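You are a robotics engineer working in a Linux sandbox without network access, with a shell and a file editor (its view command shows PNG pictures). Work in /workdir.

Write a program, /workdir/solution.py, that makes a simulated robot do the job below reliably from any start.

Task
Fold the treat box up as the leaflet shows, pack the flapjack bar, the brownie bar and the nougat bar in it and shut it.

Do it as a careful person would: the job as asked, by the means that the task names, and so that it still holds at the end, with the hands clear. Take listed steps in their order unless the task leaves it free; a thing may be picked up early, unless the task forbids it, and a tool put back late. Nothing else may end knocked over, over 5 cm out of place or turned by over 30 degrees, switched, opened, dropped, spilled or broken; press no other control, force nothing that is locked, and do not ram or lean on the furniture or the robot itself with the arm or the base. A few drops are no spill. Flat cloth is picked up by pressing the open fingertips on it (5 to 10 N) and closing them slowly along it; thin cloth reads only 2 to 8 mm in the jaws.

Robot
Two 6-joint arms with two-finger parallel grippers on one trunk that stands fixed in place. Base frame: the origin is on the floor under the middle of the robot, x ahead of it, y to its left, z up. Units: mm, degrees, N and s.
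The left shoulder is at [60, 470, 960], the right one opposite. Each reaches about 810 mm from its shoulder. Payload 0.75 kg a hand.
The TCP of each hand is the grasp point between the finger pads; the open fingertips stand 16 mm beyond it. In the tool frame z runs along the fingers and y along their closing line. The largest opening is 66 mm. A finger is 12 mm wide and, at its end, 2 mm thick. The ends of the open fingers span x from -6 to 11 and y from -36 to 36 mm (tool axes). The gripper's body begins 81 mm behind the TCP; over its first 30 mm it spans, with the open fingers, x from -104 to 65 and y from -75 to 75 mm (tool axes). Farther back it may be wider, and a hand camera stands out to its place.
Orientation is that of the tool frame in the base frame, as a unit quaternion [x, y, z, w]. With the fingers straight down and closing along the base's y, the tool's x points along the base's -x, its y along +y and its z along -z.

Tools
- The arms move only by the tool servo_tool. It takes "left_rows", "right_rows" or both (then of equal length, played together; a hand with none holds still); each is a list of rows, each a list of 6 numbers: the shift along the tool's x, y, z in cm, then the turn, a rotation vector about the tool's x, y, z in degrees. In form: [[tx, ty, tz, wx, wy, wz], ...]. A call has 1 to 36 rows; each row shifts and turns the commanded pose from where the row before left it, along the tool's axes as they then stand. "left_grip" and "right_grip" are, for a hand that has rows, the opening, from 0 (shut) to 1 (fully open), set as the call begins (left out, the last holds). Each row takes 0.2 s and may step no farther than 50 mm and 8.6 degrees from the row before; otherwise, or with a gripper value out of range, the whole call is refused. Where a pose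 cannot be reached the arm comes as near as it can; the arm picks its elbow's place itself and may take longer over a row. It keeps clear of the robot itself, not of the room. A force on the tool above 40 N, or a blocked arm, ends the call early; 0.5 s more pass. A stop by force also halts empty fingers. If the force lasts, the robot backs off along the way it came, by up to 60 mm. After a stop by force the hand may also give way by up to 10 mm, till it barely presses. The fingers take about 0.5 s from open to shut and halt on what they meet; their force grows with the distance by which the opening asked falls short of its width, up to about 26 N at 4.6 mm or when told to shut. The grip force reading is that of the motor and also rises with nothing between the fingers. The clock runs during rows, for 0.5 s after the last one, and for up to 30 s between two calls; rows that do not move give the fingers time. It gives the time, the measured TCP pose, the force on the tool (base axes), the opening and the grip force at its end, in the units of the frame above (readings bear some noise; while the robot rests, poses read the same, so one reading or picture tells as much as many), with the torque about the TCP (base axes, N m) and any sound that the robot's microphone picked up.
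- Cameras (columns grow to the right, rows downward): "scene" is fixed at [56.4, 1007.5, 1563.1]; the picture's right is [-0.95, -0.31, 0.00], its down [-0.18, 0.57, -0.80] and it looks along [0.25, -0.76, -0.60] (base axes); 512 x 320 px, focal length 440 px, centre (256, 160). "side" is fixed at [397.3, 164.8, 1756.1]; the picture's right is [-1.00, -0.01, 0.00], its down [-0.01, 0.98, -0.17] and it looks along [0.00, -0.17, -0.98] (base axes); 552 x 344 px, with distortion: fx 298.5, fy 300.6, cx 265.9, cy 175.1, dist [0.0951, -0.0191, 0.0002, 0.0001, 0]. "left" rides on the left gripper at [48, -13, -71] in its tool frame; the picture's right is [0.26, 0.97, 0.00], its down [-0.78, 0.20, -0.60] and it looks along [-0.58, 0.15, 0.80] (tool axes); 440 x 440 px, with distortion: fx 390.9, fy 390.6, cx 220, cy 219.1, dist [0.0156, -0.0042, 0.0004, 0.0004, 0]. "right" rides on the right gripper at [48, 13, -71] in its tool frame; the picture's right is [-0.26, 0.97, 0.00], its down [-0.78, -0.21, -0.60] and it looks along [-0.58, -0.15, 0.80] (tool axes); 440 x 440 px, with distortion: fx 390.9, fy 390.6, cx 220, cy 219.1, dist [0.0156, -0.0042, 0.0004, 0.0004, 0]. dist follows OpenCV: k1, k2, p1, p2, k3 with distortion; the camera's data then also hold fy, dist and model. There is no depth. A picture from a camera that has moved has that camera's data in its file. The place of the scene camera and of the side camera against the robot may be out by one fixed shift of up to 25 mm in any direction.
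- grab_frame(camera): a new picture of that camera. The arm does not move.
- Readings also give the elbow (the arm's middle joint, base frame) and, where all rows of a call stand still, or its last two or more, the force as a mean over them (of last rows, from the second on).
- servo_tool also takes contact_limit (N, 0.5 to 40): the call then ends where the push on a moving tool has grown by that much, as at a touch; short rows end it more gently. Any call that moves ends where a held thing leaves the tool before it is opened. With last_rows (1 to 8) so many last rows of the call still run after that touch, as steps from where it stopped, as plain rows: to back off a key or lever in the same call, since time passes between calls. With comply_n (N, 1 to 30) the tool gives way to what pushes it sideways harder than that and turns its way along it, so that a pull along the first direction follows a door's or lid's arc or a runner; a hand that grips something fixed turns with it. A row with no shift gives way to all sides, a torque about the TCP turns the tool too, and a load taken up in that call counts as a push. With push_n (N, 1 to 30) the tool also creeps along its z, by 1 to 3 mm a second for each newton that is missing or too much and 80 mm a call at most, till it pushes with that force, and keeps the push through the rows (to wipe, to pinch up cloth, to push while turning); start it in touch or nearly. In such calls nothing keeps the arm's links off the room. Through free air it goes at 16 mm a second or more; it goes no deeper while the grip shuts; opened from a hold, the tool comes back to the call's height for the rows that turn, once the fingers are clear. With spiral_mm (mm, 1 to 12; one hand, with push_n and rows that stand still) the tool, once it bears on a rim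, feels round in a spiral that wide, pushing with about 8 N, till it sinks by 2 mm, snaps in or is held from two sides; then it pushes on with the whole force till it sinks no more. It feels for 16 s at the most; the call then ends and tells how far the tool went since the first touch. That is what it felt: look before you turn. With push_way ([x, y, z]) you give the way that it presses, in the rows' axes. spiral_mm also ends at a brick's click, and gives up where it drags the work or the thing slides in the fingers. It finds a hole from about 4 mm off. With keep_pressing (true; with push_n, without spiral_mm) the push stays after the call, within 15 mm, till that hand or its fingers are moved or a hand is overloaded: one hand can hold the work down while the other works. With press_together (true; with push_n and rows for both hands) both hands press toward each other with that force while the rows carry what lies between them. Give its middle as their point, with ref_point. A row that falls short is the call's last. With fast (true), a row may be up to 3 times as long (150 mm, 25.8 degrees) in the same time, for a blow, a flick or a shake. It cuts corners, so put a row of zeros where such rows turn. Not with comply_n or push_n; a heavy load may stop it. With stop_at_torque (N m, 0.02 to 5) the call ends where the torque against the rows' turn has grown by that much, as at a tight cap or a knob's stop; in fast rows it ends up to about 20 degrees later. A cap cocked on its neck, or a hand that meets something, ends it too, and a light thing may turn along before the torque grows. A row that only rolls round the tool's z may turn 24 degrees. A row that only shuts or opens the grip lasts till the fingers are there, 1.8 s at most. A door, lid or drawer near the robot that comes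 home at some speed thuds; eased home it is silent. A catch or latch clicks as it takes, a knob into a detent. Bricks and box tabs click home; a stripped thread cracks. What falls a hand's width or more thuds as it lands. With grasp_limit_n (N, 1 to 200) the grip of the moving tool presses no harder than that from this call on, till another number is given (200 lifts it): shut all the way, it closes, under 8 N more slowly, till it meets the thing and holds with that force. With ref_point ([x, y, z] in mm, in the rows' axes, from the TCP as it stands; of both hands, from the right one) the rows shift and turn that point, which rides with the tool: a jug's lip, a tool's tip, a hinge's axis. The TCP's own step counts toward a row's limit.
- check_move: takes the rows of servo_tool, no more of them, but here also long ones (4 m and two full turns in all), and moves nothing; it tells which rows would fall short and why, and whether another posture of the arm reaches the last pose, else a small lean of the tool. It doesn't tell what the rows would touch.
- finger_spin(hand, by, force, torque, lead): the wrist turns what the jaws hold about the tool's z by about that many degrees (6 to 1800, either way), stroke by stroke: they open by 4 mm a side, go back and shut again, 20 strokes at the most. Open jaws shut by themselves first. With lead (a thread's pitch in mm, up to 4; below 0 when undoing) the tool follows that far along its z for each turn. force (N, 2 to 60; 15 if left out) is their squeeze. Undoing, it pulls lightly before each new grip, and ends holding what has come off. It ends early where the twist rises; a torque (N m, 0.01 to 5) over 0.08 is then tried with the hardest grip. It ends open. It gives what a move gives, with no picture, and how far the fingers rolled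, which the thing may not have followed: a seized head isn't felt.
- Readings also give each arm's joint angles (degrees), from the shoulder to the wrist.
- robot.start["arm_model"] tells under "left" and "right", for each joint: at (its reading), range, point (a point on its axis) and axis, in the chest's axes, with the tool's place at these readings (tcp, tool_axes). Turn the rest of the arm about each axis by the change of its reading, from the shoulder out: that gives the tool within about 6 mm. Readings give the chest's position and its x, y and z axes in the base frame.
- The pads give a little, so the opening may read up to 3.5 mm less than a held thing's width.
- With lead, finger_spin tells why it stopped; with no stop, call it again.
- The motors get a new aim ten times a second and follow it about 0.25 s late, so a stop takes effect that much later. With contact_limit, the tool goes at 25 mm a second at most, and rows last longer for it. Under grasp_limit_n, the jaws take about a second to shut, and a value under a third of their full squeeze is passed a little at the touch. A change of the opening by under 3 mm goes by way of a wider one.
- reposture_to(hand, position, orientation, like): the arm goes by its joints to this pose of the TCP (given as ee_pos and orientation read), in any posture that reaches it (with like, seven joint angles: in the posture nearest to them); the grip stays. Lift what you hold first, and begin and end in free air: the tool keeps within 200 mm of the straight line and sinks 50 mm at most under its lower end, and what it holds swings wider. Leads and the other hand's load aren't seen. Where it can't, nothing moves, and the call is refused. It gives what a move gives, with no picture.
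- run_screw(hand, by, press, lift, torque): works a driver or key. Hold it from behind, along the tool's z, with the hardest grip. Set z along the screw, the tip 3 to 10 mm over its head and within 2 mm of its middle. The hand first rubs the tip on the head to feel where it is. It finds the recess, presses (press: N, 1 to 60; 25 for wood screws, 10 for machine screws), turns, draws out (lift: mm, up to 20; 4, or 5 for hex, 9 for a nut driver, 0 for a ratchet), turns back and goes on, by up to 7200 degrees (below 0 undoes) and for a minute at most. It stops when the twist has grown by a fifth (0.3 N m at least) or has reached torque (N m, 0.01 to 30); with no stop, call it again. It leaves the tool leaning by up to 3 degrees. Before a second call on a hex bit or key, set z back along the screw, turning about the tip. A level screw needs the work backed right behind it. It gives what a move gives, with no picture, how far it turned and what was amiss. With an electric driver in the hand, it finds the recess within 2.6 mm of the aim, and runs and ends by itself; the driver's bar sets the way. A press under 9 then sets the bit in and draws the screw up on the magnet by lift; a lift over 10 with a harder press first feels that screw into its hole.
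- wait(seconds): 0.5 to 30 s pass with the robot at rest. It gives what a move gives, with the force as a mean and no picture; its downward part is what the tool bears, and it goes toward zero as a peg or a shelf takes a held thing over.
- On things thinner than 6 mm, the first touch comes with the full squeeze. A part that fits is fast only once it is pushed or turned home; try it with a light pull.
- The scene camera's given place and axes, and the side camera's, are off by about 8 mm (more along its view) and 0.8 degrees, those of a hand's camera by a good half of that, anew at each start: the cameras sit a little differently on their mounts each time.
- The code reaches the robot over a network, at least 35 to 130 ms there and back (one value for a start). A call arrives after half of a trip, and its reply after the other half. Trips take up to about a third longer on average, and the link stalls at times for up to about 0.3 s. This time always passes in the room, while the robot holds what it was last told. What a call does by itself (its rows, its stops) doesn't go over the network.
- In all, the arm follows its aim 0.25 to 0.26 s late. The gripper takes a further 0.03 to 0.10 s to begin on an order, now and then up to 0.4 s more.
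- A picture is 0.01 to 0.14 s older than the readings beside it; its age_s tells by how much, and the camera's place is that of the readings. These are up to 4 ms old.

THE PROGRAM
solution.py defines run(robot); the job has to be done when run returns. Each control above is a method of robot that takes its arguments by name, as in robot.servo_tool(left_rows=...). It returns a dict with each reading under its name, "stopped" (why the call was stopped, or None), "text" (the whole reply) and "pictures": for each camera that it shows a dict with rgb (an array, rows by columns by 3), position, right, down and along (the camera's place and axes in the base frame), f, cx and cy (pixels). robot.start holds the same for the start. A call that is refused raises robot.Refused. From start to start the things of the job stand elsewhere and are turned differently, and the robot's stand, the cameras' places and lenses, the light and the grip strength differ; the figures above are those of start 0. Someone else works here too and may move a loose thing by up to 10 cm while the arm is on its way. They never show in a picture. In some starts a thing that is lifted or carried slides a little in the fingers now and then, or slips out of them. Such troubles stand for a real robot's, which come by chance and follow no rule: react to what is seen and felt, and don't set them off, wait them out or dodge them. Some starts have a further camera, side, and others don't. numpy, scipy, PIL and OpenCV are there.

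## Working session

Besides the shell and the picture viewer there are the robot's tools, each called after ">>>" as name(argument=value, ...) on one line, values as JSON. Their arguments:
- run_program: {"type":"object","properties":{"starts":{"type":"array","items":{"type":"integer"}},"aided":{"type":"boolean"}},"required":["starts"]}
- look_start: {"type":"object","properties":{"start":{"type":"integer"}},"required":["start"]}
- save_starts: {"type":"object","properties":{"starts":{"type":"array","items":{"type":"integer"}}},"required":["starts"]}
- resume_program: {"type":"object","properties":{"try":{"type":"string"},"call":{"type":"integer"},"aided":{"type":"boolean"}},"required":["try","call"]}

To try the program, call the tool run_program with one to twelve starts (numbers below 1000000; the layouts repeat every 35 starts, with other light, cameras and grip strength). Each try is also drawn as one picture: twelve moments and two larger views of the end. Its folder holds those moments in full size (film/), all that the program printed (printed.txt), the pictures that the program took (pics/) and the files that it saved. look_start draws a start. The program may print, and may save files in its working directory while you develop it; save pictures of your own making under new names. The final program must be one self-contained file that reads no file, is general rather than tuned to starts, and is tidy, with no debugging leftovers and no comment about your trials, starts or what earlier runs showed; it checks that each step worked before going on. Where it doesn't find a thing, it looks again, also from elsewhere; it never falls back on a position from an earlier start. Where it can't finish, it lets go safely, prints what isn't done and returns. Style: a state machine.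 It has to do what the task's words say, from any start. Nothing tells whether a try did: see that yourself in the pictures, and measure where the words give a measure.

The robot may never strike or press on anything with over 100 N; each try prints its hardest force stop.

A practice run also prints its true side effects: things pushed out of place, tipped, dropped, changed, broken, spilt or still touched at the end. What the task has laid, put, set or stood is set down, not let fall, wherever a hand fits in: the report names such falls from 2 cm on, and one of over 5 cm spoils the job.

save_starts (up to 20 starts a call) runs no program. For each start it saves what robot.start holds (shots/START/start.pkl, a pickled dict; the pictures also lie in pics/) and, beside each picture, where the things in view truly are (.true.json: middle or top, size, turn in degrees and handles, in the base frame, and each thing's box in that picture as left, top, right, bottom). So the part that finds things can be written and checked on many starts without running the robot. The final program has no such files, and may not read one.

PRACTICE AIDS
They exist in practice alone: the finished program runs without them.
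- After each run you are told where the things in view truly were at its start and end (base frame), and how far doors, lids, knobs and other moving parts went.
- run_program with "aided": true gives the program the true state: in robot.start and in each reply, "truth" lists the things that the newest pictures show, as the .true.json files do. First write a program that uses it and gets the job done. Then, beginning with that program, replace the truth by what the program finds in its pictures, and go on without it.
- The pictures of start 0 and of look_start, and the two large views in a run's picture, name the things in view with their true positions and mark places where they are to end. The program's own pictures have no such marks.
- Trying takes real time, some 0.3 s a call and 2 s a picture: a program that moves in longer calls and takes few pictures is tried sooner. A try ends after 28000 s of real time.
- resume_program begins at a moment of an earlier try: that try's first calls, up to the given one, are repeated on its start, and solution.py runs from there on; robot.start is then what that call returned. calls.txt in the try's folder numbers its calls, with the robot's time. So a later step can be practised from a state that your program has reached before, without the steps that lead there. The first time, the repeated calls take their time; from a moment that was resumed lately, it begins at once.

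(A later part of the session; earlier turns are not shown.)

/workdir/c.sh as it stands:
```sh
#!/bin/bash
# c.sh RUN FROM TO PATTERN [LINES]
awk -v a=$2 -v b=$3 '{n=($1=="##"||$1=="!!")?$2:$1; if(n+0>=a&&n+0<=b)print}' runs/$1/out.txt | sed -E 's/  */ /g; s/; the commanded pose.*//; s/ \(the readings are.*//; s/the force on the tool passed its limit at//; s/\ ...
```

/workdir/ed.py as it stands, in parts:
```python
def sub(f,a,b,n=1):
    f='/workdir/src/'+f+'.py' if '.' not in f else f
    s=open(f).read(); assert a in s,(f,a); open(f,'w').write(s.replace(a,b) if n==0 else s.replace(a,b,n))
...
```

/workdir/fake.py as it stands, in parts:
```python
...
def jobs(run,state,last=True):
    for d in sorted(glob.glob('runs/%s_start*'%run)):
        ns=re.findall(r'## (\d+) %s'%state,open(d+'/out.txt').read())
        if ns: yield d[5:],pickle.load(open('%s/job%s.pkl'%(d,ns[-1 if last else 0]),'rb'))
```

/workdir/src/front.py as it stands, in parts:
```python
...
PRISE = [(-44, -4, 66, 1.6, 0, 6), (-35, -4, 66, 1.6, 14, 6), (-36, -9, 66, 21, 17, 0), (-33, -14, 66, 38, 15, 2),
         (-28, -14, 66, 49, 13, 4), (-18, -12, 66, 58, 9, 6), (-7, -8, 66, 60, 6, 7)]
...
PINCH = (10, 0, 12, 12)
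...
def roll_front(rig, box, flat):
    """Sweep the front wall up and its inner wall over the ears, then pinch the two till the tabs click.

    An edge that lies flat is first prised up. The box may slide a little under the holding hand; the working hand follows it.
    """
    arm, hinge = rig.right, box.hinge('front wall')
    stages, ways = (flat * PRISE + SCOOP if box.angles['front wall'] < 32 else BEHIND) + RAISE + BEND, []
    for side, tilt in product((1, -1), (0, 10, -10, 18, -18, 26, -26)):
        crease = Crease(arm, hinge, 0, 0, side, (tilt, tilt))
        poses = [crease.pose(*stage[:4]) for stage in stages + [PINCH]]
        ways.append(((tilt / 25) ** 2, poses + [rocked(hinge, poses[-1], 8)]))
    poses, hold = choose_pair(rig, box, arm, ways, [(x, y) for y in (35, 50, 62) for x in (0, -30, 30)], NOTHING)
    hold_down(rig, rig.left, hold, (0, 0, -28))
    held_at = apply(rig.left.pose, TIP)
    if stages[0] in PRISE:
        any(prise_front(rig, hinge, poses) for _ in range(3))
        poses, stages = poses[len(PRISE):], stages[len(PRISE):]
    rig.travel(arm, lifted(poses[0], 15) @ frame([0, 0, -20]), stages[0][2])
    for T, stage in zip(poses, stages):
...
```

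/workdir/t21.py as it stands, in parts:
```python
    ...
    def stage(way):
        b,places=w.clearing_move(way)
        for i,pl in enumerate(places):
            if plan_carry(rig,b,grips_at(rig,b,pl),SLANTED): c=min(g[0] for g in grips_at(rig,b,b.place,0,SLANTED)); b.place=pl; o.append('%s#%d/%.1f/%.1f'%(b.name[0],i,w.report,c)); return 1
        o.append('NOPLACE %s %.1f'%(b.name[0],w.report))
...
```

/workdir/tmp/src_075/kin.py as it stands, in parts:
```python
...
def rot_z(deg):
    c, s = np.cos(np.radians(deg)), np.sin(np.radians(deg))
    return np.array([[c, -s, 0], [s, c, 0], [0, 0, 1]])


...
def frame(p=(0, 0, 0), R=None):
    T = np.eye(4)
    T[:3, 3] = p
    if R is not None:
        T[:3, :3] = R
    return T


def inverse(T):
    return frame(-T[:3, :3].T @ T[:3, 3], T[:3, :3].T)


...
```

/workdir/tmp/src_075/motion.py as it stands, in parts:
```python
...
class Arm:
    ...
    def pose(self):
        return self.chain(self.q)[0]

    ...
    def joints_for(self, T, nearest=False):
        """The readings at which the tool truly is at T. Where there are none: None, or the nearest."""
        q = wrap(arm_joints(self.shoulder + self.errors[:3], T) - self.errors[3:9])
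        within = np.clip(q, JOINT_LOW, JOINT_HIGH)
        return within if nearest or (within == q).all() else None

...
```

```bash
cd /workdir; sed -i 's/^PRISE = .*/PRISE = [(-44, -4, 66, 1.6, 0, 6), (-35, -4, 66, 1.6, 14, 6), (-35, -4, 66, 15, 17, 0), (-31, -4, 66, 27, 18, 2),/; s/^         (-28, -14, 66, 49, 13, 4).*/         (-26, -4, 66, 38, 18, 5), (-16, -4, 66, 49, 13, 8), (-6, -4, 66, 55, 8, 9)]/' src/front.py; sed -n 5,8p src/front.py
```

```text
PRISE = [(-44, -4, 66, 1.6, 0, 6), (-35, -4, 66, 1.6, 14, 6), (-35, -4, 66, 15, 17, 0), (-31, -4, 66, 27, 18, 2),
         (-26, -4, 66, 38, 18, 5), (-16, -4, 66, 49, 13, 8), (-6, -4, 66, 55, 8, 9)]
SCOOP = [(-112, -38, 0, 2, 0, 0), (-99, -38, 0, 3, 4, 0), (-92, -38, 0, 16, 6, -2), (-83, -36, 0, 27, 6, -1),
```

>>> resume_program(try="075_start104", call=499, aided=true)

```text
start 104: the program ran to its end; ended at 1227 s after 123 calls; force stops 0; side effects: none; picture: runs/078_start104/film.png
truly, at the start (base frame, mm): treat box middle [375.0, 82.0, 742.0], turned -22.0 degrees; flapjack bar middle [319.0, -158.0, 752.0], turned 19.0 degrees; treat box inside top [376.0, 83.0, 743.0], turned -22.0 degrees; brownie bar middle [635.0, -184.0, 750.0], turned 121.0 degrees; nougat bar middle [489.0, -184.0, 749.0], turned 20.0 degrees; treat box left side middle [263.0, 128.0, 742.0], turned to -0.0 degrees (shut 90.0, open 0.0); treat box back wall middle [417.0, 184.0, 742.0], turned to -0.0 degrees (shut 90.0, open 0.0); treat box left back ear middle [305.0, 229.0, 742.0], turned to 0.0 degrees (shut 90.0, open 0.0); treat box front wall middle [333.0, -21.0, 742.0], turned to -0.0 degrees (shut 90.0, open 0.0); treat box left front ear middle [221.0, 24.0, 742.0], turned to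 0.0 degrees (shut 90.0, open 0.0); treat box wall top middle [322.0, -46.0, 742.0], turned to -0.0 degrees (shut 90.0, open 0.0); treat box right side middle [487.0, 36.0, 742.0], turned to -0.0 degrees (shut 90.0, open 0.0); treat box inner wall middle [312.0, -71.0, 741.0], turned to -0.0 degrees (shut 90.0, open 0.0); treat box right back ear middle [528.0, 138.0, 742.0], turned to 0.0 degrees (shut 90.0, open 0.0); treat box lid middle [457.0, 282.0, 741.0], turned to 0.0 degrees (shut 90.0, open 0.0); treat box right front ear middle [444.0, -68.0, 742.0], turned to 0.0 degrees (shut 90.0, open 0.0)
truly, at the end (base frame, mm): treat box middle [420.0, 74.0, 741.0], turned 0.0 degrees; flapjack bar middle [307.0, -181.0, 750.0], turned -15.0 degrees; treat box inside top [420.0, 75.0, 743.0], turned 0.0 degrees; brownie bar middle [635.0, -184.0, 750.0], turned 121.0 degrees; nougat bar middle [489.0, -184.0, 749.0], turned 20.0 degrees; treat box wall top middle [420.0, -10.0, 790.0], turned to 80.8 degrees (shut 90.0, open 0.0); treat box inner wall middle [420.0, -6.0, 767.0], turned to 98.2 degrees (shut 90.0, open 0.0); treat box front wall middle [420.0, -13.0, 766.0], turned to 89.5 degrees (shut 90.0, open 0.0); treat box left front ear middle [352.0, -10.0, 766.0], turned to 89.6 degrees (shut 90.0, open 0.0); treat box right front ear middle [488.0, -9.0, 766.0], turned to 89.6 degrees (shut 90.0, open 0.0); treat box left side middle [323.0, 73.0, 766.0], turned to 89.0 degrees (shut 90.0, open 0.0); treat box right side middle [517.0, 74.0, 766.0], turned to 88.8 degrees (shut 90.0, open 0.0); treat box left back ear middle [349.0, 158.0, 766.0], turned to 85.9 degrees (shut 90.0, open 0.0); treat box right back ear middle [489.0, 157.0, 766.0],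 turned to 89.5 degrees (shut 90.0, open 0.0); thumb screw middle [475.0, 515.0, 763.0], turned 90.0 degrees; treat box lid flap middle [418.0, 391.0, 742.0], turned to 0.2 degrees (shut 90.0, open 0.0)
truly, parts that move: treat box left side turns from 90 (shut) to 0 (open) degrees: -0 at the start, -0 to 90.2 on the way, 89 at the end; treat box back wall turns from 90 (shut) to 0 (open) degrees: -0 at the start, -0 to 0.3 on the way, -0 at the end; treat box left back ear turns from 90 (shut) to 0 (open) degrees: 0 at the start, 0 to 86 on the way, 85.9 at the end; treat box front wall turns from 90 (shut) to 0 (open) degrees: -0 at the start, -0.1 to 90.7 on the way, 89.5 at the end; treat box left front ear turns from 90 (shut) to 0 (open) degrees: 0 at the start, 0 to 95.7 on the way, 89.6 at the end; treat box wall top turns from 90 (shut) to 0 (open) degrees: -0 at the start, -1 to 97.5 on the way, 80.8 at the end; treat box right side turns from 90 (shut) to 0 (open) degrees: -0 at the start, -0 to 90.2 on the way, 88.8 at the end; treat box inner wall turns from 90 (shut) to 0 (open) degrees: -0 at the start, -0.9 to 108.5 on the way, 98.2 at the end
```

```bash
cd /workdir; X='s/L=.*RF=[0-9]+//' ./c.sh 078_start104 0 2000 "stage -(44|35|31|26|16|6|34|112|99) |prised|LOOK|!!" 60
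```

```text
504 stage -44 1 e [-4. -5. -0.4] g 66.0/0 F [-5 -5 16] [417, 67] 0  F=0 T=0 I=-0
505 stage -35 1 e [-2.9 1.6 0.2] g 66.0/0 F [-8 -20 9] [417, 67] 0  F=0 T=0 I=-0
506 stage -35 15 e [-1.9 3.5 -2.9] g 66.0/0 F [-1 -12 -5] [418, 68] 0  F=2 T=4 I=4
507 stage -31 27 e [-2.1 3.2 -2.6] g 66.0/1 F [-2 -16 -1] [418, 69] 0  F=2 T=11 I=10
508 stage -26 38 e [-31.8 38.2 2.1] g 66.0/0 F [0 -1 -3] [418, 69] 0  F=1 T=-1 I=-0
509 prised False e [-0.5 0. -1.1] g 66.0/0 F [7 8 -3] [418, 69] 0  F=1 T=-1 I=-0
512 stage -44 1 e [-2.3 -5.1 -0.1] g 66.0/0 F [-3 -4 15] [418, 69] 0  F=1 T=-1 I=-0
513 stage -35 1 e [-3.1 2.4 0.1] g 66.0/0 F [-9 -21 10] [418, 69] 0  F=1 T=-1 I=-0
514 stage -35 15 e [-3.2 3.9 -3.2] g 66.0/0 F [-1 -13 -5] [418, 69] 0  F=2 T=3 I=3
515 stage -31 27 e [-3.3 3.8 -1.8] g 66.0/0 F [-1 -15 -3] [418, 69] 0  F=2 T=12 I=11
516 stage -26 38 e [-29.2 37.7 2.8] g 66.0/0 F [-1 0 -5] [418, 69] 0  F=1 T=-0 I=-0
517 prised False e [-0.8 0.7 -0.4] g 66.0/0 F [7 7 -4] [418, 69] 0  F=1 T=-0 I=-0
520 stage -44 1 e [-2.8 -5.3 -0.3] g 66.0/1 F [-6 -6 16] [418, 69] 0  F=1 T=-0 I=-0
521 stage -35 1 e [-3.4 2.7 0. ] g 66.0/0 F [-9 -20 10] [418, 69] 0  F=1 T=-0 I=-0
522 stage -35 15 e [-3.2 4.3 -2.6] g 66.0/1 F [0 -13 -5] [419, 69] 0  F=2 T=4 I=3
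523 stage -31 27 e [-3.6 3.9 -2.6] g 66.0/1 F [-2 -15 -4] [419, 69] 0  F=2 T=11 I=11
524 stage -26 38 e [-31.2 38.6 2.9] g 66.0/0 F [0 1 -4] [419, 69] 0  F=1 T=-1 I=-0
525 prised False e [-0.9 0.4 -1.8] g 66.0/0 F [6 7 -3] [419, 69] 0  F=1 T=-1 I=-0
528 stage -112 2 [0. 0.] e [1.2 -1.6 -0.1] g 0.0/26 F [-4 -3 5] [419, 69] 0  F=1 T=-1 I=-0
529 stage -99 3 [0. 0.] e [-3.7 6.3 2.3] g 0.0/25 F [-5 -4 4] [419, 69] 0  F=1 T=-1 I=-0
535 stage -34 49 [0. 0.] e [-5.3 5.5 3.4] g 0.0/26 F [0 0 -4] [419, 69] 0  F=1 T=-1 I=-0
556 LOOK [413 69 0] [1.1 0.8 0.2] L=88/88 R=86/87 F=1/2 T=-1/2 I=0/-5 0.93
563 stage -44 1 e [-4.4 -4.3 -0.2] g 66.0/0 F [-4 -4 14] [418, 70] 0  F=1 T=-1 I=-0
564 stage -35 1 e [-3. -1. -0.1] g 66.0/0 F [-9 -21 10] [418, 70] 0  F=1 T=-1 I=-0
565 stage -35 15 e [-2.9 1.1 -4.2] g 66.0/0 F [1 -14 -5] [419, 70] 0  F=2 T=3 I=3
566 stage -31 27 e [-3.2 1. -2.6] g 66.0/0 F [-2 -18 -2] [419, 71] 0  F=2 T=11 I=11
567 stage -26 38 e [-31.5 38.3 2.1] g 66.0/0 F [0 0 -4] [419, 71] 0  F=1 T=-1 I=-1
568 prised False e [-1.1 0.1 -0.9] g 66.0/0 F [6 8 -2] [419, 71] 0  F=1 T=-1 I=-1
571 stage -44 1 e [-2.5 -5.3 -0.1] g 66.0/0 F [-4 -4 15] [419, 71] 0  F=1 T=-1 I=-1
572 stage -35 1 e [-2.4 0.3 -0.1] g 66.0/1 F [-8 -20 10] [419, 71] 0  F=1 T=-1 I=-1
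573 stage -35 15 e [-2.8 1.6 -3.6] g 66.0/0 F [-2 -16 -6] [419, 71] 0  F=1 T=3 I=3
574 stage -31 27 e [-28.2 39.4 6.6] g 66.0/0 F [0 0 -5] [419, 71] 0  F=0 T=1 I=1
575 prised False e [-1.1 1.3 -1.1] g 66.0/0 F [5 8 -4] [419, 71] 0  F=0 T=1 I=1
578 stage -44 1 e [-3.4 -5.7 -0.5] g 66.0/0 F [-4 -5 14] [419, 71] 0  F=0 T=1 I=1
579 stage -35 1 e [-3.9 0.4 0. ] g 66.0/0 F [-10 -22 12] [419, 71] 0  F=0 T=1 I=1
580 stage -35 15 e [-2.9 2.6 -2.8] g 66.0/1 F [0 -13 -5] [420, 72] 0  F=3 T=4 I=4
581 stage -31 27 e [-2.9 2.5 -2.1] g 66.0/0 F [-2 -16 -1] [420, 72] 0  F=3 T=12 I=11
582 stage -26 38 e [-5.1 11.6 2.9] g 66.0/0 F [4 -7 -3] [420, 72] 0  F=4 T=32 I=16
583 stage -16 49 e [-14. 13.5 -5.4] g 66.0/0 F [-6 -12 3] [420, 72] 0  F=14 T=36 I=14
584 prised False e [-0.5 0.4 -2. ] g 66.0/0 F [6 9 -3] [420, 72] 0  F=-0 T=14 I=2
587 stage -112 2 [0. 0.] e [0.7 -1.2 -1. ] g 0.0/26 F [-4 -2 4] [421, 72] 0  F=-0 T=14 I=2
588 stage -99 3 [0. 0.] e [-5.1 -0. -2.2] g 0.0/25 F [-9 -10 5] [421, 72] 0  F=-0 T=12 I=2
594 stage -34 49 [0. 0.] e [2. -1.7 1.1] g 0.0/26 F [0 -3 -2] [421, 72] 0  F=33 T=66 I=11
 !! 604 ['stopped in row 1 (right hand): the held thing left the tool
 !! 613 ['heard: click, click']
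622 LOOK [415 72 0] [0.9 0.5 0.2] L=89/89 R=89/89 F=90/89 T=81/69 I=98/-17 0.87
```

```bash
cd /workdir; cat fake.py | head -60; cat t45.py
```

```text
import sys,pickle,re,glob,time; sys.path.insert(0,'src')
from job import *
np.set_printoptions(suppress=True,linewidth=200,precision=1)
LOG=[]
def play(self,runs,**o):
    for arm,run in runs.items():
        for T,f in run:
            q=arm.joints_for(T,nearest=True)
            if gap_between(arm.chain(q)[0],T)[0]>15: raise Trouble('reach')
            arm.q=arm.goal_q=q; arm.goal=T; arm.force=np.asarray(f,float)
            a,b=[arm_balls(x,x.q) for x in self.arms]
            LOG.append(min((cdist(a[:,:3],b[:,:3])-a[:,3:]-b[:,3]).min(),*[finger_room(x.pose,x.gap,o[None,:3])-o[3] for x,B in zip(self.arms,(b,a)) for o in B[:10]]))
        if arm.name+'_grip' in o: arm.gap=max(66*o[arm.name+'_grip'],8.4)
    return True
Rig.play=play; Rig.wait=lambda s,t:None; Rig.expect=lambda s,a:True; Rig.note=lambda *a:None
def jobs(run,state,last=True):
    for d in sorted(glob.glob('runs/%s_start*'%run)):
        ns=re.findall(r'## (\d+) %s'%state,open(d+'/out.txt').read())
        if ns: yield d[5:],pickle.load(open('%s/job%s.pkl'%(d,ns[-1 if last else 0]),'rb'))
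from fake import *
import front
real=front.hold_down
def hd(rig,arm,T,force=(0,0,-25)):
    print('  hold',apply(inverse(rig.box.pose),apply(T,TIP))[:2],end=''); real(rig,arm,T,force)
front.hold_down=hd
for run in sys.argv[1:]:
  for n,j in jobs(run,'close_front',False):
    print(n,end=''); j.rig.clicks=0
    front.roll_front(j.rig,j.box,True); print()
```

```bash
cd /workdir; cat > t48.py <<'F'
from fake import *
import front
real=front.prise_front
def pf(rig,hinge,poses):
    L=inverse(hinge)@poses[0]
    print('  z',L[:3,2]*57.3,'y',L[:3,1],'q',rig.right.joints_for(poses[0]),'err',rig.right.errors[3:9],end=''); return True
front.prise_front=pf
for run in sys.argv[1:]:
  for n,j in jobs(run,'close_front',False):
    print(n,end=''); j.rig.clicks=0
    front.roll_front(j.rig,j.box,True); print()
F
python3 t48.py 075
```

```text
075_start104  z [  3.9 -10.  -56.3] y [ 1.  -0.   0.1] q [47.1 41.7 87.5 -4.3 40.5 54.5] err [ 1.2 -0.1 -0.4 -2.9  1.3 -0.7]
075_start115  z [  3.9 -10.  -56.3] y [ 1.  -0.   0.1] q [50.8 40.4 89.8 -9.7 39.9 59.3] err [-0.7 -0.1 -0.1  1.7  0.9 -2.5]
075_start79  z [  4.   -0.  -57.2] y [1.  0.  0.1] q [44.3 42.1 86.1  3.5 49.1 42.5] err [-0.1 -0.2 -0.1  0.2  0.1  1.9]
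075_start81  z [  3.9 -10.  -56.3] y [ 1.  -0.   0.1] q [49.  40.4 90.1 -6.5 38.5 56.6] err [ 0.  -0.3  0.2 -1.4  1.8 -0.5]
075_start82  z [  3.9 -10.  -56.3] y [ 1.  -0.   0.1] q [52.5 40.3 90.  -7.3 39.3 56.1] err [ 0.6  0.2 -0.8 -1.4  2.3  4.4]
075_start83  z [  3.9 -10.  -56.3] y [1.  0.  0.1] q [49.1 41.3 88.2 -8.8 41.6 55.2] err [-0.8 -0.3  0.4  1.2 -0.5 -0. ]
075_start84  z [  3.9 -10.  -56.3] y [ 1.  -0.   0.1] q [47.7 41.4 88.8 -8.5 39.6 51.2] err [ 0.4 -0.6 -0.1  1.   1.6  3.5]
075_start85  z [  3.9 -10.  -56.3] y [1.  0.  0.1] q [49.7 40.9 89.5 -9.5 41.  52.5] err [-0.3 -0.5 -0.2  1.7  0.   3.4]
075_start86  z [  3.9 -10.  -56.3] y [1.  0.  0.1] q [46.6 41.  88.6 -5.7 42.7 51.4] err [ 1.1  0.2 -0.4 -1.4 -1.5  1. ]
075_start87  z [  4.   -0.  -57.2] y [ 1.  -0.   0.1] q [48.5 39.8 91.3  2.5 43.9 44.7] err [-0.7  0.3 -0.1  1.2  1.8  1.4]
075_start88  z [  4.   -0.  -57.2] y [ 1.  -0.   0.1] q [46.3 42.3 84.3  7.1 48.2 42.4] err [-0.1  0.6  0.6 -3.4  1.1  1.9]
075_start89  z [  3.9 -10.  -56.3] y [1.  0.  0.1] q [47.7 39.9 90.8 -6.5 41.2 56.9] err [ 0.5 -0.   0.1 -1.1 -1.3 -2.2]
```

```bash
cd /workdir; sed -i 's/^PRISE = .*/PRISE = [(-44, -4, 66, 1.6, 0, 6), (-35, -4, 66, 1.6, 14, 6), (-35, -4, 66, 15, 17, 0), (-31, -4, 66, 27, 15, 2),/; s/^         (-26, -4, 66, 38, 18, 5).*/         (-26, -4, 66, 38, 13, 4), (-16, -4, 66, 49, 9, 6), (-6, -4, 66, 55, 6, 7)]/' src/front.py
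cat > e9.py <<'F'
from ed import *
sub('front','''        poses = [crease.pose(*stage[:4]) for stage in stages + [PINCH]]
''','''        low_corner_first = rot_z(-8 * np.sign(tilt))
        poses = [crease.pose(*stage[:4]) @ frame(R=low_corner_first if stage in PRISE else np.eye(3)) for stage in stages + [PINCH]]
''')
F
PYTHONPATH=. python3 e9.py; sed -n 1,65p src/front.py
```

```text
from ears import *

# ---------------------------------------------------------------- the front wall
# Stages of the inner fingertip: mm inward of the front crease, lean, gap, height; then N inward and N down.

PRISE = [(-44, -4, 66, 1.6, 0, 6), (-35, -4, 66, 1.6, 14, 6), (-35, -4, 66, 15, 17, 0), (-31, -4, 66, 27, 15, 2),
         (-26, -4, 66, 38, 13, 4), (-16, -4, 66, 49, 9, 6), (-6, -4, 66, 55, 6, 7)]
SCOOP = [(-112, -38, 0, 2, 0, 0), (-99, -38, 0, 3, 4, 0), (-92, -38, 0, 16, 6, -2), (-83, -36, 0, 27, 6, -1),
         (-71, -33, 0, 33, 4, 0), (-53, -30, 0, 31, 4, -2), (-45, -33, 0, 40, 4, -2), (-34, -36, 0, 49, 4, -1)]
BEHIND = [(-62, -50, 48, 57, 0, 0), (-45, -50, 48, 57, 0, 0), (-30, -50, 48, 58, 0, 0)]
RAISE = [(-17, -50, 48, 61, 1, 0), (-5, -50, 48, 64, 2, 0), (7, -50, 48, 66, 3, 0), (17, -50, 48, 66, 4, 0), (24, -50, 48, 66, 5, 0),
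         (28, -50, 48, 63, 5, 1)]
BEND = [(30, -46, 45, 56, 4, 4), (32, -41, 45, 48, 3, 7), (31, -35, 41, 40, 2, 7), (29, -28, 36, 31, 2, 6), (26, -18, 30, 22, 2, 5)]
PINCH = (10, 0, 12, 12)
PINCHED = 11.5              # mm of opening under which the two walls lie together


def rocked(hinge, T, angle):
    pivot = hinge @ frame([6, 0, 14])
    return pivot @ frame(R=rot_y(angle)) @ inverse(pivot) @ T


def prise_front(rig, hinge, poses):
    """Push a fingertip against the flat edge and lift it till its crease sets. Tells whether the edge stayed on the finger."""
    arm, relief = rig.right, 0.0
    rig.travel(arm, lifted(poses[0], 35), FULL_GAP)
    for T, stage in zip(poses, PRISE):
        held = rig.work(arm, T, step=5, force=hinge[:3, :3] @ (stage[4], 0, relief - stage[5])) and arm.lack < 17
        relief = np.clip(arm.felt[2] - 14, 0, 8)
        rig.note('stage %d %d' % (stage[0], stage[3]), arm)
        if not held:
            break
    else:
        rig.wait(SET_TIME)
    rig.work(arm, frame(hinge[:3, :3] @ (-24, 0, 7)) @ arm.goal, step=6)
    rig.note('prised %s' % held, arm)
    return held


def roll_front(rig, box, flat):
    """Sweep the front wall up and its inner wall over the ears, then pinch the two till the tabs click.

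    An edge that lies flat is first prised up. The box may slide a little under the holding hand; the working hand follows it.
    """
    arm, hinge = rig.right, box.hinge('front wall')
    stages, ways = (flat * PRISE + SCOOP if box.angles['front wall'] < 32 else BEHIND) + RAISE + BEND, []
    for side, tilt in product((1, -1), (0, 10, -10, 18, -18, 26, -26)):
        crease = Crease(arm, hinge, 0, 0, side, (tilt, tilt))
        low_corner_first = rot_z(-8 * np.sign(tilt))
        poses = [crease.pose(*stage[:4]) @ frame(R=low_corner_first if stage in PRISE else np.eye(3)) for stage in stages + [PINCH]]
        ways.append(((tilt / 25) ** 2, poses + [rocked(hinge, poses[-1], 8)]))
    poses, hold = choose_pair(rig, box, arm, ways, [(x, y) for y in (35, 50, 62) for x in (0, -30, 30)], NOTHING)
    hold_down(rig, rig.left, hold, (0, 0, -28))
    held_at = apply(rig.left.pose, TIP)
    if stages[0] in PRISE:
        any(prise_front(rig, hinge, poses) for _ in range(3))
        poses, stages = poses[len(PRISE):], stages[len(PRISE):]
    rig.travel(arm, lifted(poses[0], 15) @ frame([0, 0, -20]), stages[0][2])
    for T, stage in zip(poses, stages):
        slid = frame(np.clip(apply(rig.left.pose, TIP) - held_at, -10, 10) * [1, 1, 0])
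        rig.work(arm, slid @ T, step=5, gap=stage[2], force=hinge[:3, :3] @ (stage[4], 0, -stage[5]))
        if stage in RAISE + BEND:
            arm.trim = np.clip(arm.trim + 0.6 * (apply(arm.goal, TIP) - apply(arm.pose, TIP)), -5, 5)
        rig.note('stage %d %d %s' % (stage[0], stage[3], arm.trim[1:]), arm)
    arm.trim, upright = np.zeros(3), slid @ poses[-2]
```

>>> resume_program(try="075_start104", call=499, aided=true)

```text
start 104: the program ran to its end; ended at 1118 s after 51 calls; force stops 0; side effects: none; picture: runs/079_start104/film.png
truly, at the start (base frame, mm): treat box middle [375.0, 82.0, 742.0], turned -22.0 degrees; flapjack bar middle [319.0, -158.0, 752.0], turned 19.0 degrees; treat box inside top [376.0, 83.0, 743.0], turned -22.0 degrees; brownie bar middle [635.0, -184.0, 750.0], turned 121.0 degrees; nougat bar middle [489.0, -184.0, 749.0], turned 20.0 degrees; treat box left side middle [263.0, 128.0, 742.0], turned to -0.0 degrees (shut 90.0, open 0.0); treat box back wall middle [417.0, 184.0, 742.0], turned to -0.0 degrees (shut 90.0, open 0.0); treat box left back ear middle [305.0, 229.0, 742.0], turned to 0.0 degrees (shut 90.0, open 0.0); treat box front wall middle [333.0, -21.0, 742.0], turned to -0.0 degrees (shut 90.0, open 0.0); treat box left front ear middle [221.0, 24.0, 742.0], turned to 0.0 degrees (shut 90.0, open 0.0); treat box wall top middle [322.0, -46.0, 742.0], turned to -0.0 degrees (shut 90.0, open 0.0); treat box right side middle [487.0, 36.0, 742.0], turned to -0.0 degrees (shut 90.0, open 0.0); treat box inner wall middle [312.0, -71.0, 741.0], turned to -0.0 degrees (shut 90.0, open 0.0); treat box right back ear middle [528.0, 138.0, 742.0], turned to 0.0 degrees (shut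 90.0, open 0.0); treat box lid middle [457.0, 282.0, 741.0], turned to 0.0 degrees (shut 90.0, open 0.0); treat box right front ear middle [444.0, -68.0, 742.0], turned to 0.0 degrees (shut 90.0, open 0.0)
truly, at the end (base frame, mm): treat box middle [417.0, 71.0, 741.0], turned 0.0 degrees; flapjack bar middle [307.0, -181.0, 750.0], turned -15.0 degrees; treat box inside top [417.0, 72.0, 743.0], turned 0.0 degrees; brownie bar middle [635.0, -184.0, 750.0], turned 121.0 degrees; nougat bar middle [489.0, -184.0, 749.0], turned 20.0 degrees; treat box wall top middle [417.0, -13.0, 790.0], turned to 79.4 degrees (shut 90.0, open 0.0); treat box inner wall middle [417.0, -9.0, 767.0], turned to 99.6 degrees (shut 90.0, open 0.0); treat box front wall middle [417.0, -16.0, 766.0], turned to 89.5 degrees (shut 90.0, open 0.0); treat box left front ear middle [350.0, -13.0, 766.0], turned to 89.6 degrees (shut 90.0, open 0.0); treat box right front ear middle [485.0, -13.0, 766.0], turned to 89.6 degrees (shut 90.0, open 0.0); treat box left side middle [320.0, 70.0, 766.0], turned to 89.7 degrees (shut 90.0, open 0.0); treat box right side middle [514.0, 71.0, 766.0], turned to 88.8 degrees (shut 90.0, open 0.0); treat box left back ear middle [347.0, 155.0, 766.0], turned to 86.0 degrees (shut 90.0, open 0.0); treat box right back ear middle [486.0, 154.0, 766.0], turned to 89.5 degrees (shut 90.0, open 0.0); thumb screw middle [475.0, 515.0, 763.0], turned 90.0 degrees; treat box lid flap middle [415.0, 388.0, 742.0], turned to 0.3 degrees (shut 90.0, open 0.0)
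truly, parts that move: treat box left side turns from 90 (shut) to 0 (open) degrees: -0 at the start, -0 to 90.5 on the way, 89.7 at the end; treat box back wall turns from 90 (shut) to 0 (open) degrees: -0 at the start, -0 to 0.2 on the way, 0 at the end; treat box left back ear turns from 90 (shut) to 0 (open) degrees: 0 at the start, 0 to 86 on the way, 86 at the end; treat box front wall turns from 90 (shut) to 0 (open) degrees: -0 at the start, -0 to 90.7 on the way, 89.5 at the end; treat box left front ear turns from 90 (shut) to 0 (open) degrees: 0 at the start, 0 to 95.1 on the way, 89.6 at the end; treat box wall top turns from 90 (shut) to 0 (open) degrees: -0 at the start, -0 to 98.3 on the way, 79.4 at the end; treat box right side turns from 90 (shut) to 0 (open) degrees: -0 at the start, -0 to 90.5 on the way, 88.8 at the end; treat box inner wall turns from 90 (shut) to 0 (open) degrees: -0 at the start, -0.4 to 108.8 on the way, 99.6 at the end
```

```bash
cd /workdir; X='s/L=.*RF=[0-9]+//' ./c.sh 079_start104 0 2000 "stage -(44|35|31|26|16|6|34|112|99) |prised|LOOK|!!" 60
```

```text
504 stage -44 1 e [-4.2 -5.5 0.3] g 66.0/0 F [-6 -6 16] [417, 67] 0  F=0 T=0 I=-0
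505 stage -35 1 e [-2.8 -0.2 0.7] g 66.0/0 F [-11 -25 12] [417, 67] 0  F=0 T=0 I=-0
506 stage -35 15 e [-2.6 1.6 -5.2] g 66.0/0 F [1 -13 -5] [418, 68] 0  F=4 T=1 I=1
507 stage -31 27 e [-2.5 0. -5. ] g 66.0/0 F [-2 -14 -4] [418, 69] 0  F=4 T=8 I=7
508 stage -26 38 e [-2.3 -1.5 -5.6] g 66.0/1 F [-2 -12 -3] [418, 69] 0  F=6 T=12 I=11
509 stage -16 49 e [-1.8 -7.4 -8.6] g 66.0/0 F [-9 -20 5] [418, 69] 0  F=10 T=14 I=14
510 stage -6 55 e [-0.4 -8.9 -9.3] g 66.0/1 F [-7 -15 5] [418, 69] 0  F=7 T=31 I=15
512 prised True e [0.4 0.7 -2.5] g 66.0/0 F [6 8 -3] [418, 69] 0  F=0 T=16 I=-0
515 stage -112 2 [0. 0.] e [1.6 -0.9 -1.6] g 0.0/25 F [-3 -4 4] [418, 69] 0  F=0 T=16 I=-0
516 stage -99 3 [0. 0.] e [-3.8 1.3 -1.9] g 0.0/25 F [-9 -9 5] [418, 69] 0  F=-0 T=14 I=-0
522 stage -34 49 [0. 0.] e [2.2 -1.5 0. ] g 0.0/26 F [0 -4 -2] [419, 69] 0  F=30 T=70 I=9
 !! 533 ['stopped in row 2 (right hand): the held thing left the tool
 !! 542 ['heard: click, click']
550 LOOK [412 69 0] [1.1 0.6 0.2] L=90/90 R=89/90 F=90/89 T=79/68 I=100/-16 0.86
```

```bash
cd /workdir; sed -i 's/(-6, -4, 66, 55, 6, 7)\]/(-5, -4, 66, 55, 7, 7)]/' src/front.py; python3 t45.py 075 | tail -3; python3 build.py; cp solution.py tmp/built_080.py; rm -rf tmp/src_080; cp -r src tmp/src_080
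```

```text
075_start87  hold [ 0. 62.]
075_start88  hold [ 0. 50.]
075_start89  hold [ 0. 35.]
unused: []
twice: set()
solution.py 2077 lines, longest 155
```

>>> run_program(starts=[90,91,92,93,94,95,96,97,98,99,100,101])

```text
start 90: the program ran to its end; ended at 2089 s after 1029 calls; force stops 0; side effects: none; picture: runs/080_start90/film.png
truly, at the start (base frame, mm): treat box middle [371.0, 105.0, 741.0], turned -5.0 degrees; flapjack bar middle [471.0, -169.0, 750.0], turned -19.0 degrees; treat box inside top [371.0, 107.0, 743.0], turned -5.0 degrees; brownie bar middle [642.0, -222.0, 750.0], turned 79.0 degrees; nougat bar middle [538.0, -255.0, 749.0], turned -1.0 degrees; treat box left side middle [250.0, 116.0, 741.0], turned to 0.0 degrees (shut 90.0, open 0.0); treat box left front ear middle [240.0, 4.0, 741.0], turned to -0.0 degrees (shut 90.0, open 0.0); treat box left back ear middle [261.0, 226.0, 741.0], turned to 0.0 degrees (shut 90.0, open 0.0); treat box front wall middle [361.0, -5.0, 741.0], turned to -0.0 degrees (shut 90.0, open 0.0); treat box wall top middle [358.0, -32.0, 741.0], turned to -0.0 degrees (shut 90.0, open 0.0); treat box back wall middle [381.0, 216.0, 741.0], turned to -0.0 degrees (shut 90.0, open 0.0); treat box inner wall middle [356.0, -59.0, 741.0], turned to 0.0 degrees (shut 90.0, open 0.0); treat box right side middle [491.0, 94.0, 741.0], turned to 0.0 degrees (shut 90.0, open 0.0); treat box left lid wing middle [281.0, 334.0, 741.0], turned to 0.0 degrees (shut 90.0, open 0.0); treat box right front ear middle [480.0, -18.0, 741.0], turned to -0.0 degrees (shut 90.0, open 0.0); treat box lid middle [390.0, 321.0, 741.0], turned to 0.0 degrees (shut 90.0, open 0.0)
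truly, at the end (base frame, mm): treat box middle [413.0, 18.0, 741.0], turned 1.0 degrees; flapjack bar middle [357.0, 27.0, 753.0], turned 91.0 degrees; treat box inside top [413.0, 20.0, 743.0], turned 1.0 degrees; brownie bar middle [416.0, 22.0, 753.0], turned 92.0 degrees; nougat bar middle [474.0, 25.0, 752.0], turned -89.0 degrees; parts pad middle [465.0, 590.0, 750.0], turned -90.0 degrees; camera cover middle [493.0, 620.0, 755.0], turned -90.0 degrees; face plate middle [390.0, 620.0, 761.0], turned -90.0 degrees; treat box right back ear middle [481.0, 103.0, 766.0], turned to 89.4 degrees (shut 90.0, open 0.0); treat box back wall middle [411.0, 106.0, 766.0], turned to 87.5 degrees (shut 90.0, open 0.0); treat box wall top middle [415.0, -65.0, 789.0], turned to 93.5 degrees (shut 90.0, open 0.0); light switch rocker middle [886.0, -436.0, 1193.0], turned to 7.0 degrees (shut -7.0, open 7.0); second light switch rocker middle [886.0, -463.0, 1193.0], turned to 7.0 degrees (shut -7.0, open 7.0); treat box left back ear middle [342.0, 100.0, 766.0], turned to 89.4 degrees (shut 90.0, open 0.0); treat box right front ear middle [483.0, -64.0, 766.0], turned to 89.6 degrees (shut 90.0, open 0.0); treat box front wall middle [416.0, -69.0, 766.0], turned to 89.4 degrees (shut 90.0, open 0.0)
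truly, parts that move: treat box left side turns from 90 (shut) to 0 (open) degrees: 0 at the start, 0 to 145.3 on the way, 89.8 at the end; treat box left front ear turns from 90 (shut) to 0 (open) degrees: -0 at the start, -25.5 to 142.6 on the way, 89.6 at the end; treat box left back ear turns from 90 (shut) to 0 (open) degrees: 0 at the start, -25.5 to 151.3 on the way, 89.4 at the end; treat box front wall turns from 90 (shut) to 0 (open) degrees: -0 at the start, -0.1 to 90.7 on the way, 89.4 at the end; treat box wall top turns from 90 (shut) to 0 (open) degrees: -0 at the start, -0.7 to 97.8 on the way, 93.5 at the end; treat box back wall turns from 90 (shut) to 0 (open) degrees: -0 at the start, -0.2 to 90.5 on the way, 87.5 at the end; treat box inner wall turns from 90 (shut) to 0 (open) degrees: 0 at the start, -0.8 to 107 on the way, 85.6 at the end; treat box right side turns from 90 (shut) to 0 (open) degrees: 0 at the start, 0 to 146.7 on the way, 89.8 at the end

start 91: the program ran to its end; ended at 1976 s after 1011 calls; force stops 2, the hardest at 40 N; side effects: none; picture: runs/080_start91/film.png
truly, at the start (base frame, mm): treat box middle [473.0, 37.0, 741.0], turned 6.0 degrees; flapjack bar middle [315.0, -100.0, 750.0], turned -79.0 degrees; treat box inside top [473.0, 38.0, 743.0], turned 6.0 degrees; brownie bar middle [476.0, -128.0, 753.0], turned 135.0 degrees; nougat bar middle [611.0, -134.0, 751.0], turned -144.0 degrees; treat box left back ear middle [341.0, 133.0, 741.0], turned to 0.0 degrees (shut 90.0, open 0.0); treat box left side middle [353.0, 23.0, 741.0], turned to -0.0 degrees (shut 90.0, open 0.0); treat box back wall middle [461.0, 147.0, 741.0], turned to 0.0 degrees (shut 90.0, open 0.0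); treat box left lid wing middle [339.0, 243.0, 741.0], turned to 0.0 degrees (shut 90.0, open 0.0); treat box lid middle [449.0, 252.0, 741.0], turned to 0.0 degrees (shut 90.0, open 0.0); treat box left front ear middle [365.0, -88.0, 742.0], turned to -0.0 degrees (shut 90.0, open 0.0); treat box front wall middle [485.0, -73.0, 741.0], turned to -0.0 degrees (shut 90.0, open 0.0); treat box right back ear middle [580.0, 159.0, 741.0], turned to 0.0 degrees (shut 90.0, open 0.0); treat box wall top middle [488.0, -101.0, 741.0], turned to -0.0 degrees (shut 90.0, open 0.0); treat box right side middle [593.0, 50.0, 741.0], turned to 0.0 degrees (shut 90.0, open 0.0); treat box lid flap middle [438.0, 352.0, 741.0], turned to 0.0 degrees (shut 90.0, open 0.0)
truly, at the end (base frame, mm): treat box middle [398.0, 15.0, 741.0], turned 0.0 degrees; flapjack bar middle [340.0, 21.0, 753.0], turned -89.0 degrees; treat box inside top [398.0, 17.0, 743.0], turned 0.0 degrees; brownie bar middle [401.0, 23.0, 753.0], turned -90.0 degrees; nougat bar middle [457.0, 19.0, 752.0], turned -90.0 degrees; thumb screw middle [465.0, 565.0, 763.0], turned 90.0 degrees; thumb screw middle [525.0, 565.0, 763.0], turned 90.0 degrees; treat box right back ear middle [468.0, 98.0, 766.0], turned to 89.4 degrees (shut 90.0, open 0.0); parts pad middle [465.0, 640.0, 750.0], turned -90.0 degrees; box leaflet middle [742.0, 147.0, 873.0], turned -91.0 degrees; treat box back wall middle [398.0, 103.0, 766.0], turned to 87.5 degrees (shut 90.0, open 0.0); camera cover middle [493.0, 670.0, 755.0], turned -90.0 degrees; face plate middle [390.0, 670.0, 761.0], turned -90.0 degrees; treat box wall top middle [398.0, -69.0, 789.0], turned to 93.5 degrees (shut 90.0, open 0.0); treat box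 left back ear middle [329.0, 99.0, 766.0], turned to 89.4 degrees (shut 90.0, open 0.0); treat box right front ear middle [465.0, -69.0, 766.0], turned to 89.6 degrees (shut 90.0, open 0.0)
truly, parts that move: treat box left back ear turns from 90 (shut) to 0 (open) degrees: 0 at the start, -45.3 to 150 on the way, 89.4 at the end; treat box left side turns from 90 (shut) to 0 (open) degrees: -0 at the start, -0 to 150.6 on the way, 89.8 at the end; treat box back wall turns from 90 (shut) to 0 (open) degrees: 0 at the start, -0.2 to 90.5 on the way, 87.5 at the end; treat box left lid wing turns from 90 (shut) to 0 (open) degrees: 0 at the start, 0 to 161.7 on the way, 93.3 at the end; treat box lid turns from 90 (shut) to 0 (open) degrees: 0 at the start, -0.6 to 94.7 on the way, 94.7 at the end; treat box left front ear turns from 90 (shut) to 0 (open) degrees: -0 at the start, -45.3 to 149.7 on the way, 89.6 at the end; treat box front wall turns from 90 (shut) to 0 (open) degrees: -0 at the start, -0.1 to 90.6 on the way, 89.4 at the end; treat box right back ear turns from 90 (shut) to 0 (open) degrees: 0 at the start, -27.9 to 150.4 on the way, 89.4 at the end

start 92: the program ran to its end; ended at 1745 s after 838 calls; force stops 0; side effects: none; picture: runs/080_start92/film.png
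truly, at the start (base frame, mm): treat box middle [399.0, 7.0, 741.0], turned 28.0 degrees; flapjack bar middle [331.0, -263.0, 750.0], turned -86.0 degrees; treat box inside top [399.0, 8.0, 743.0], turned 28.0 degrees; brownie bar middle [425.0, -260.0, 750.0], turned 133.0 degrees; nougat bar middle [626.0, -301.0, 749.0], turned -122.0 degrees; treat box back wall middle [347.0, 105.0, 741.0], turned to -0.0 degrees (shut 90.0, open 0.0); treat box left side middle [293.0, -50.0, 741.0], turned to 0.0 degrees (shut 90.0, open 0.0); treat box left back ear middle [241.0, 48.0, 741.0], turned to 0.0 degrees (shut 90.0, open 0.0); treat box right side middle [506.0, 64.0, 741.0], turned to 0.0 degrees (shut 90.0, open 0.0); treat box right back ear middle [454.0, 161.0, 741.0], turned to 0.0 degrees (shut 90.0, open 0.0); treat box front wall middle [452.0, -91.0, 741.0], turned to -0.0 degrees (shut 90.0, open 0.0); treat box lid middle [298.0, 198.0, 741.0], turned to -0.0 degrees (shut 90.0, open 0.0); treat box left lid wing middle [199.0, 149.0, 741.0], turned to 0.0 degrees (shut 90.0, open 0.0); treat box left front ear middle [346.0, -149.0, 741.0], turned to -0.0 degrees (shut 90.0, open 0.0); treat box wall top middle [464.0, -115.0, 741.0], turned to -0.0 degrees (shut 90.0, open 0.0); treat box right lid wing middle [394.0, 253.0, 741.0], turned to 0.0 degrees (shut 90.0, open 0.0)
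truly, at the end (base frame, mm): treat box middle [403.0, 22.0, 741.0], turned -1.0 degrees; flapjack bar middle [346.0, 31.0, 753.0], turned -91.0 degrees; treat box inside top [403.0, 23.0, 743.0], turned -1.0 degrees; brownie bar middle [405.0, 27.0, 753.0], turned 89.0 degrees; nougat bar middle [463.0, 29.0, 752.0], turned -91.0 degrees; thumb screw middle [465.0, 465.0, 763.0], turned 90.0 degrees; thumb screw middle [525.0, 465.0, 763.0], turned 90.0 degrees; parts pad middle [465.0, 540.0, 750.0], turned -90.0 degrees; camera cover middle [493.0, 570.0, 755.0], turned -90.0 degrees; face plate middle [390.0, 570.0, 761.0], turned -90.0 degrees; treat box right back ear middle [474.0, 104.0, 766.0], turned to 89.4 degrees (shut 90.0, open 0.0); treat box back wall middle [405.0, 109.0, 766.0], turned to 87.5 degrees (shut 90.0, open 0.0); treat box wall top middle [402.0, -62.0, 789.0], turned to 93.0 degrees (shut 90.0, open 0.0); treat box left back ear middle [335.0, 106.0, 766.0], turned to 89.4 degrees (shut 90.0, open 0.0); light switch rocker middle [886.0, -486.0, 1193.0], turned to 7.0 degrees (shut -7.0, open 7.0); treat box right front ear middle [469.0, -63.0, 766.0], turned to 89.6 degrees (shut 90.0, open 0.0)
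truly, parts that move: treat box back wall turns from 90 (shut) to 0 (open) degrees: -0 at the start, -0.3 to 90.5 on the way, 87.5 at the end; treat box left side turns from 90 (shut) to 0 (open) degrees: 0 at the start, 0 to 144.6 on the way, 89.7 at the end; treat box left back ear turns from 90 (shut) to 0 (open) degrees: 0 at the start, -24.6 to 148.6 on the way, 89.4 at the end; treat box right side turns from 90 (shut) to 0 (open) degrees: 0 at the start, 0 to 146.5 on the way, 89.7 at the end; treat box right back ear turns from 90 (shut) to 0 (open) degrees: 0 at the start, -27.9 to 151.8 on the way, 89.4 at the end; treat box front wall turns from 90 (shut) to 0 (open) degrees: -0 at the start, -0.1 to 90.9 on the way, 89.4 at the end; treat box lid turns from 90 (shut) to 0 (open) degrees: -0 at the start, -0.6 to 94.7 on the way, 94.7 at the end; treat box left lid wing turns from 90 (shut) to 0 (open) degrees: 0 at the start, 0 to 158.9 on the way, 91.6 at the end

start 93: the program ran to its end; ended at 1743 s after 865 calls; force stops 0; side effects: none; picture: runs/080_start93/film.png
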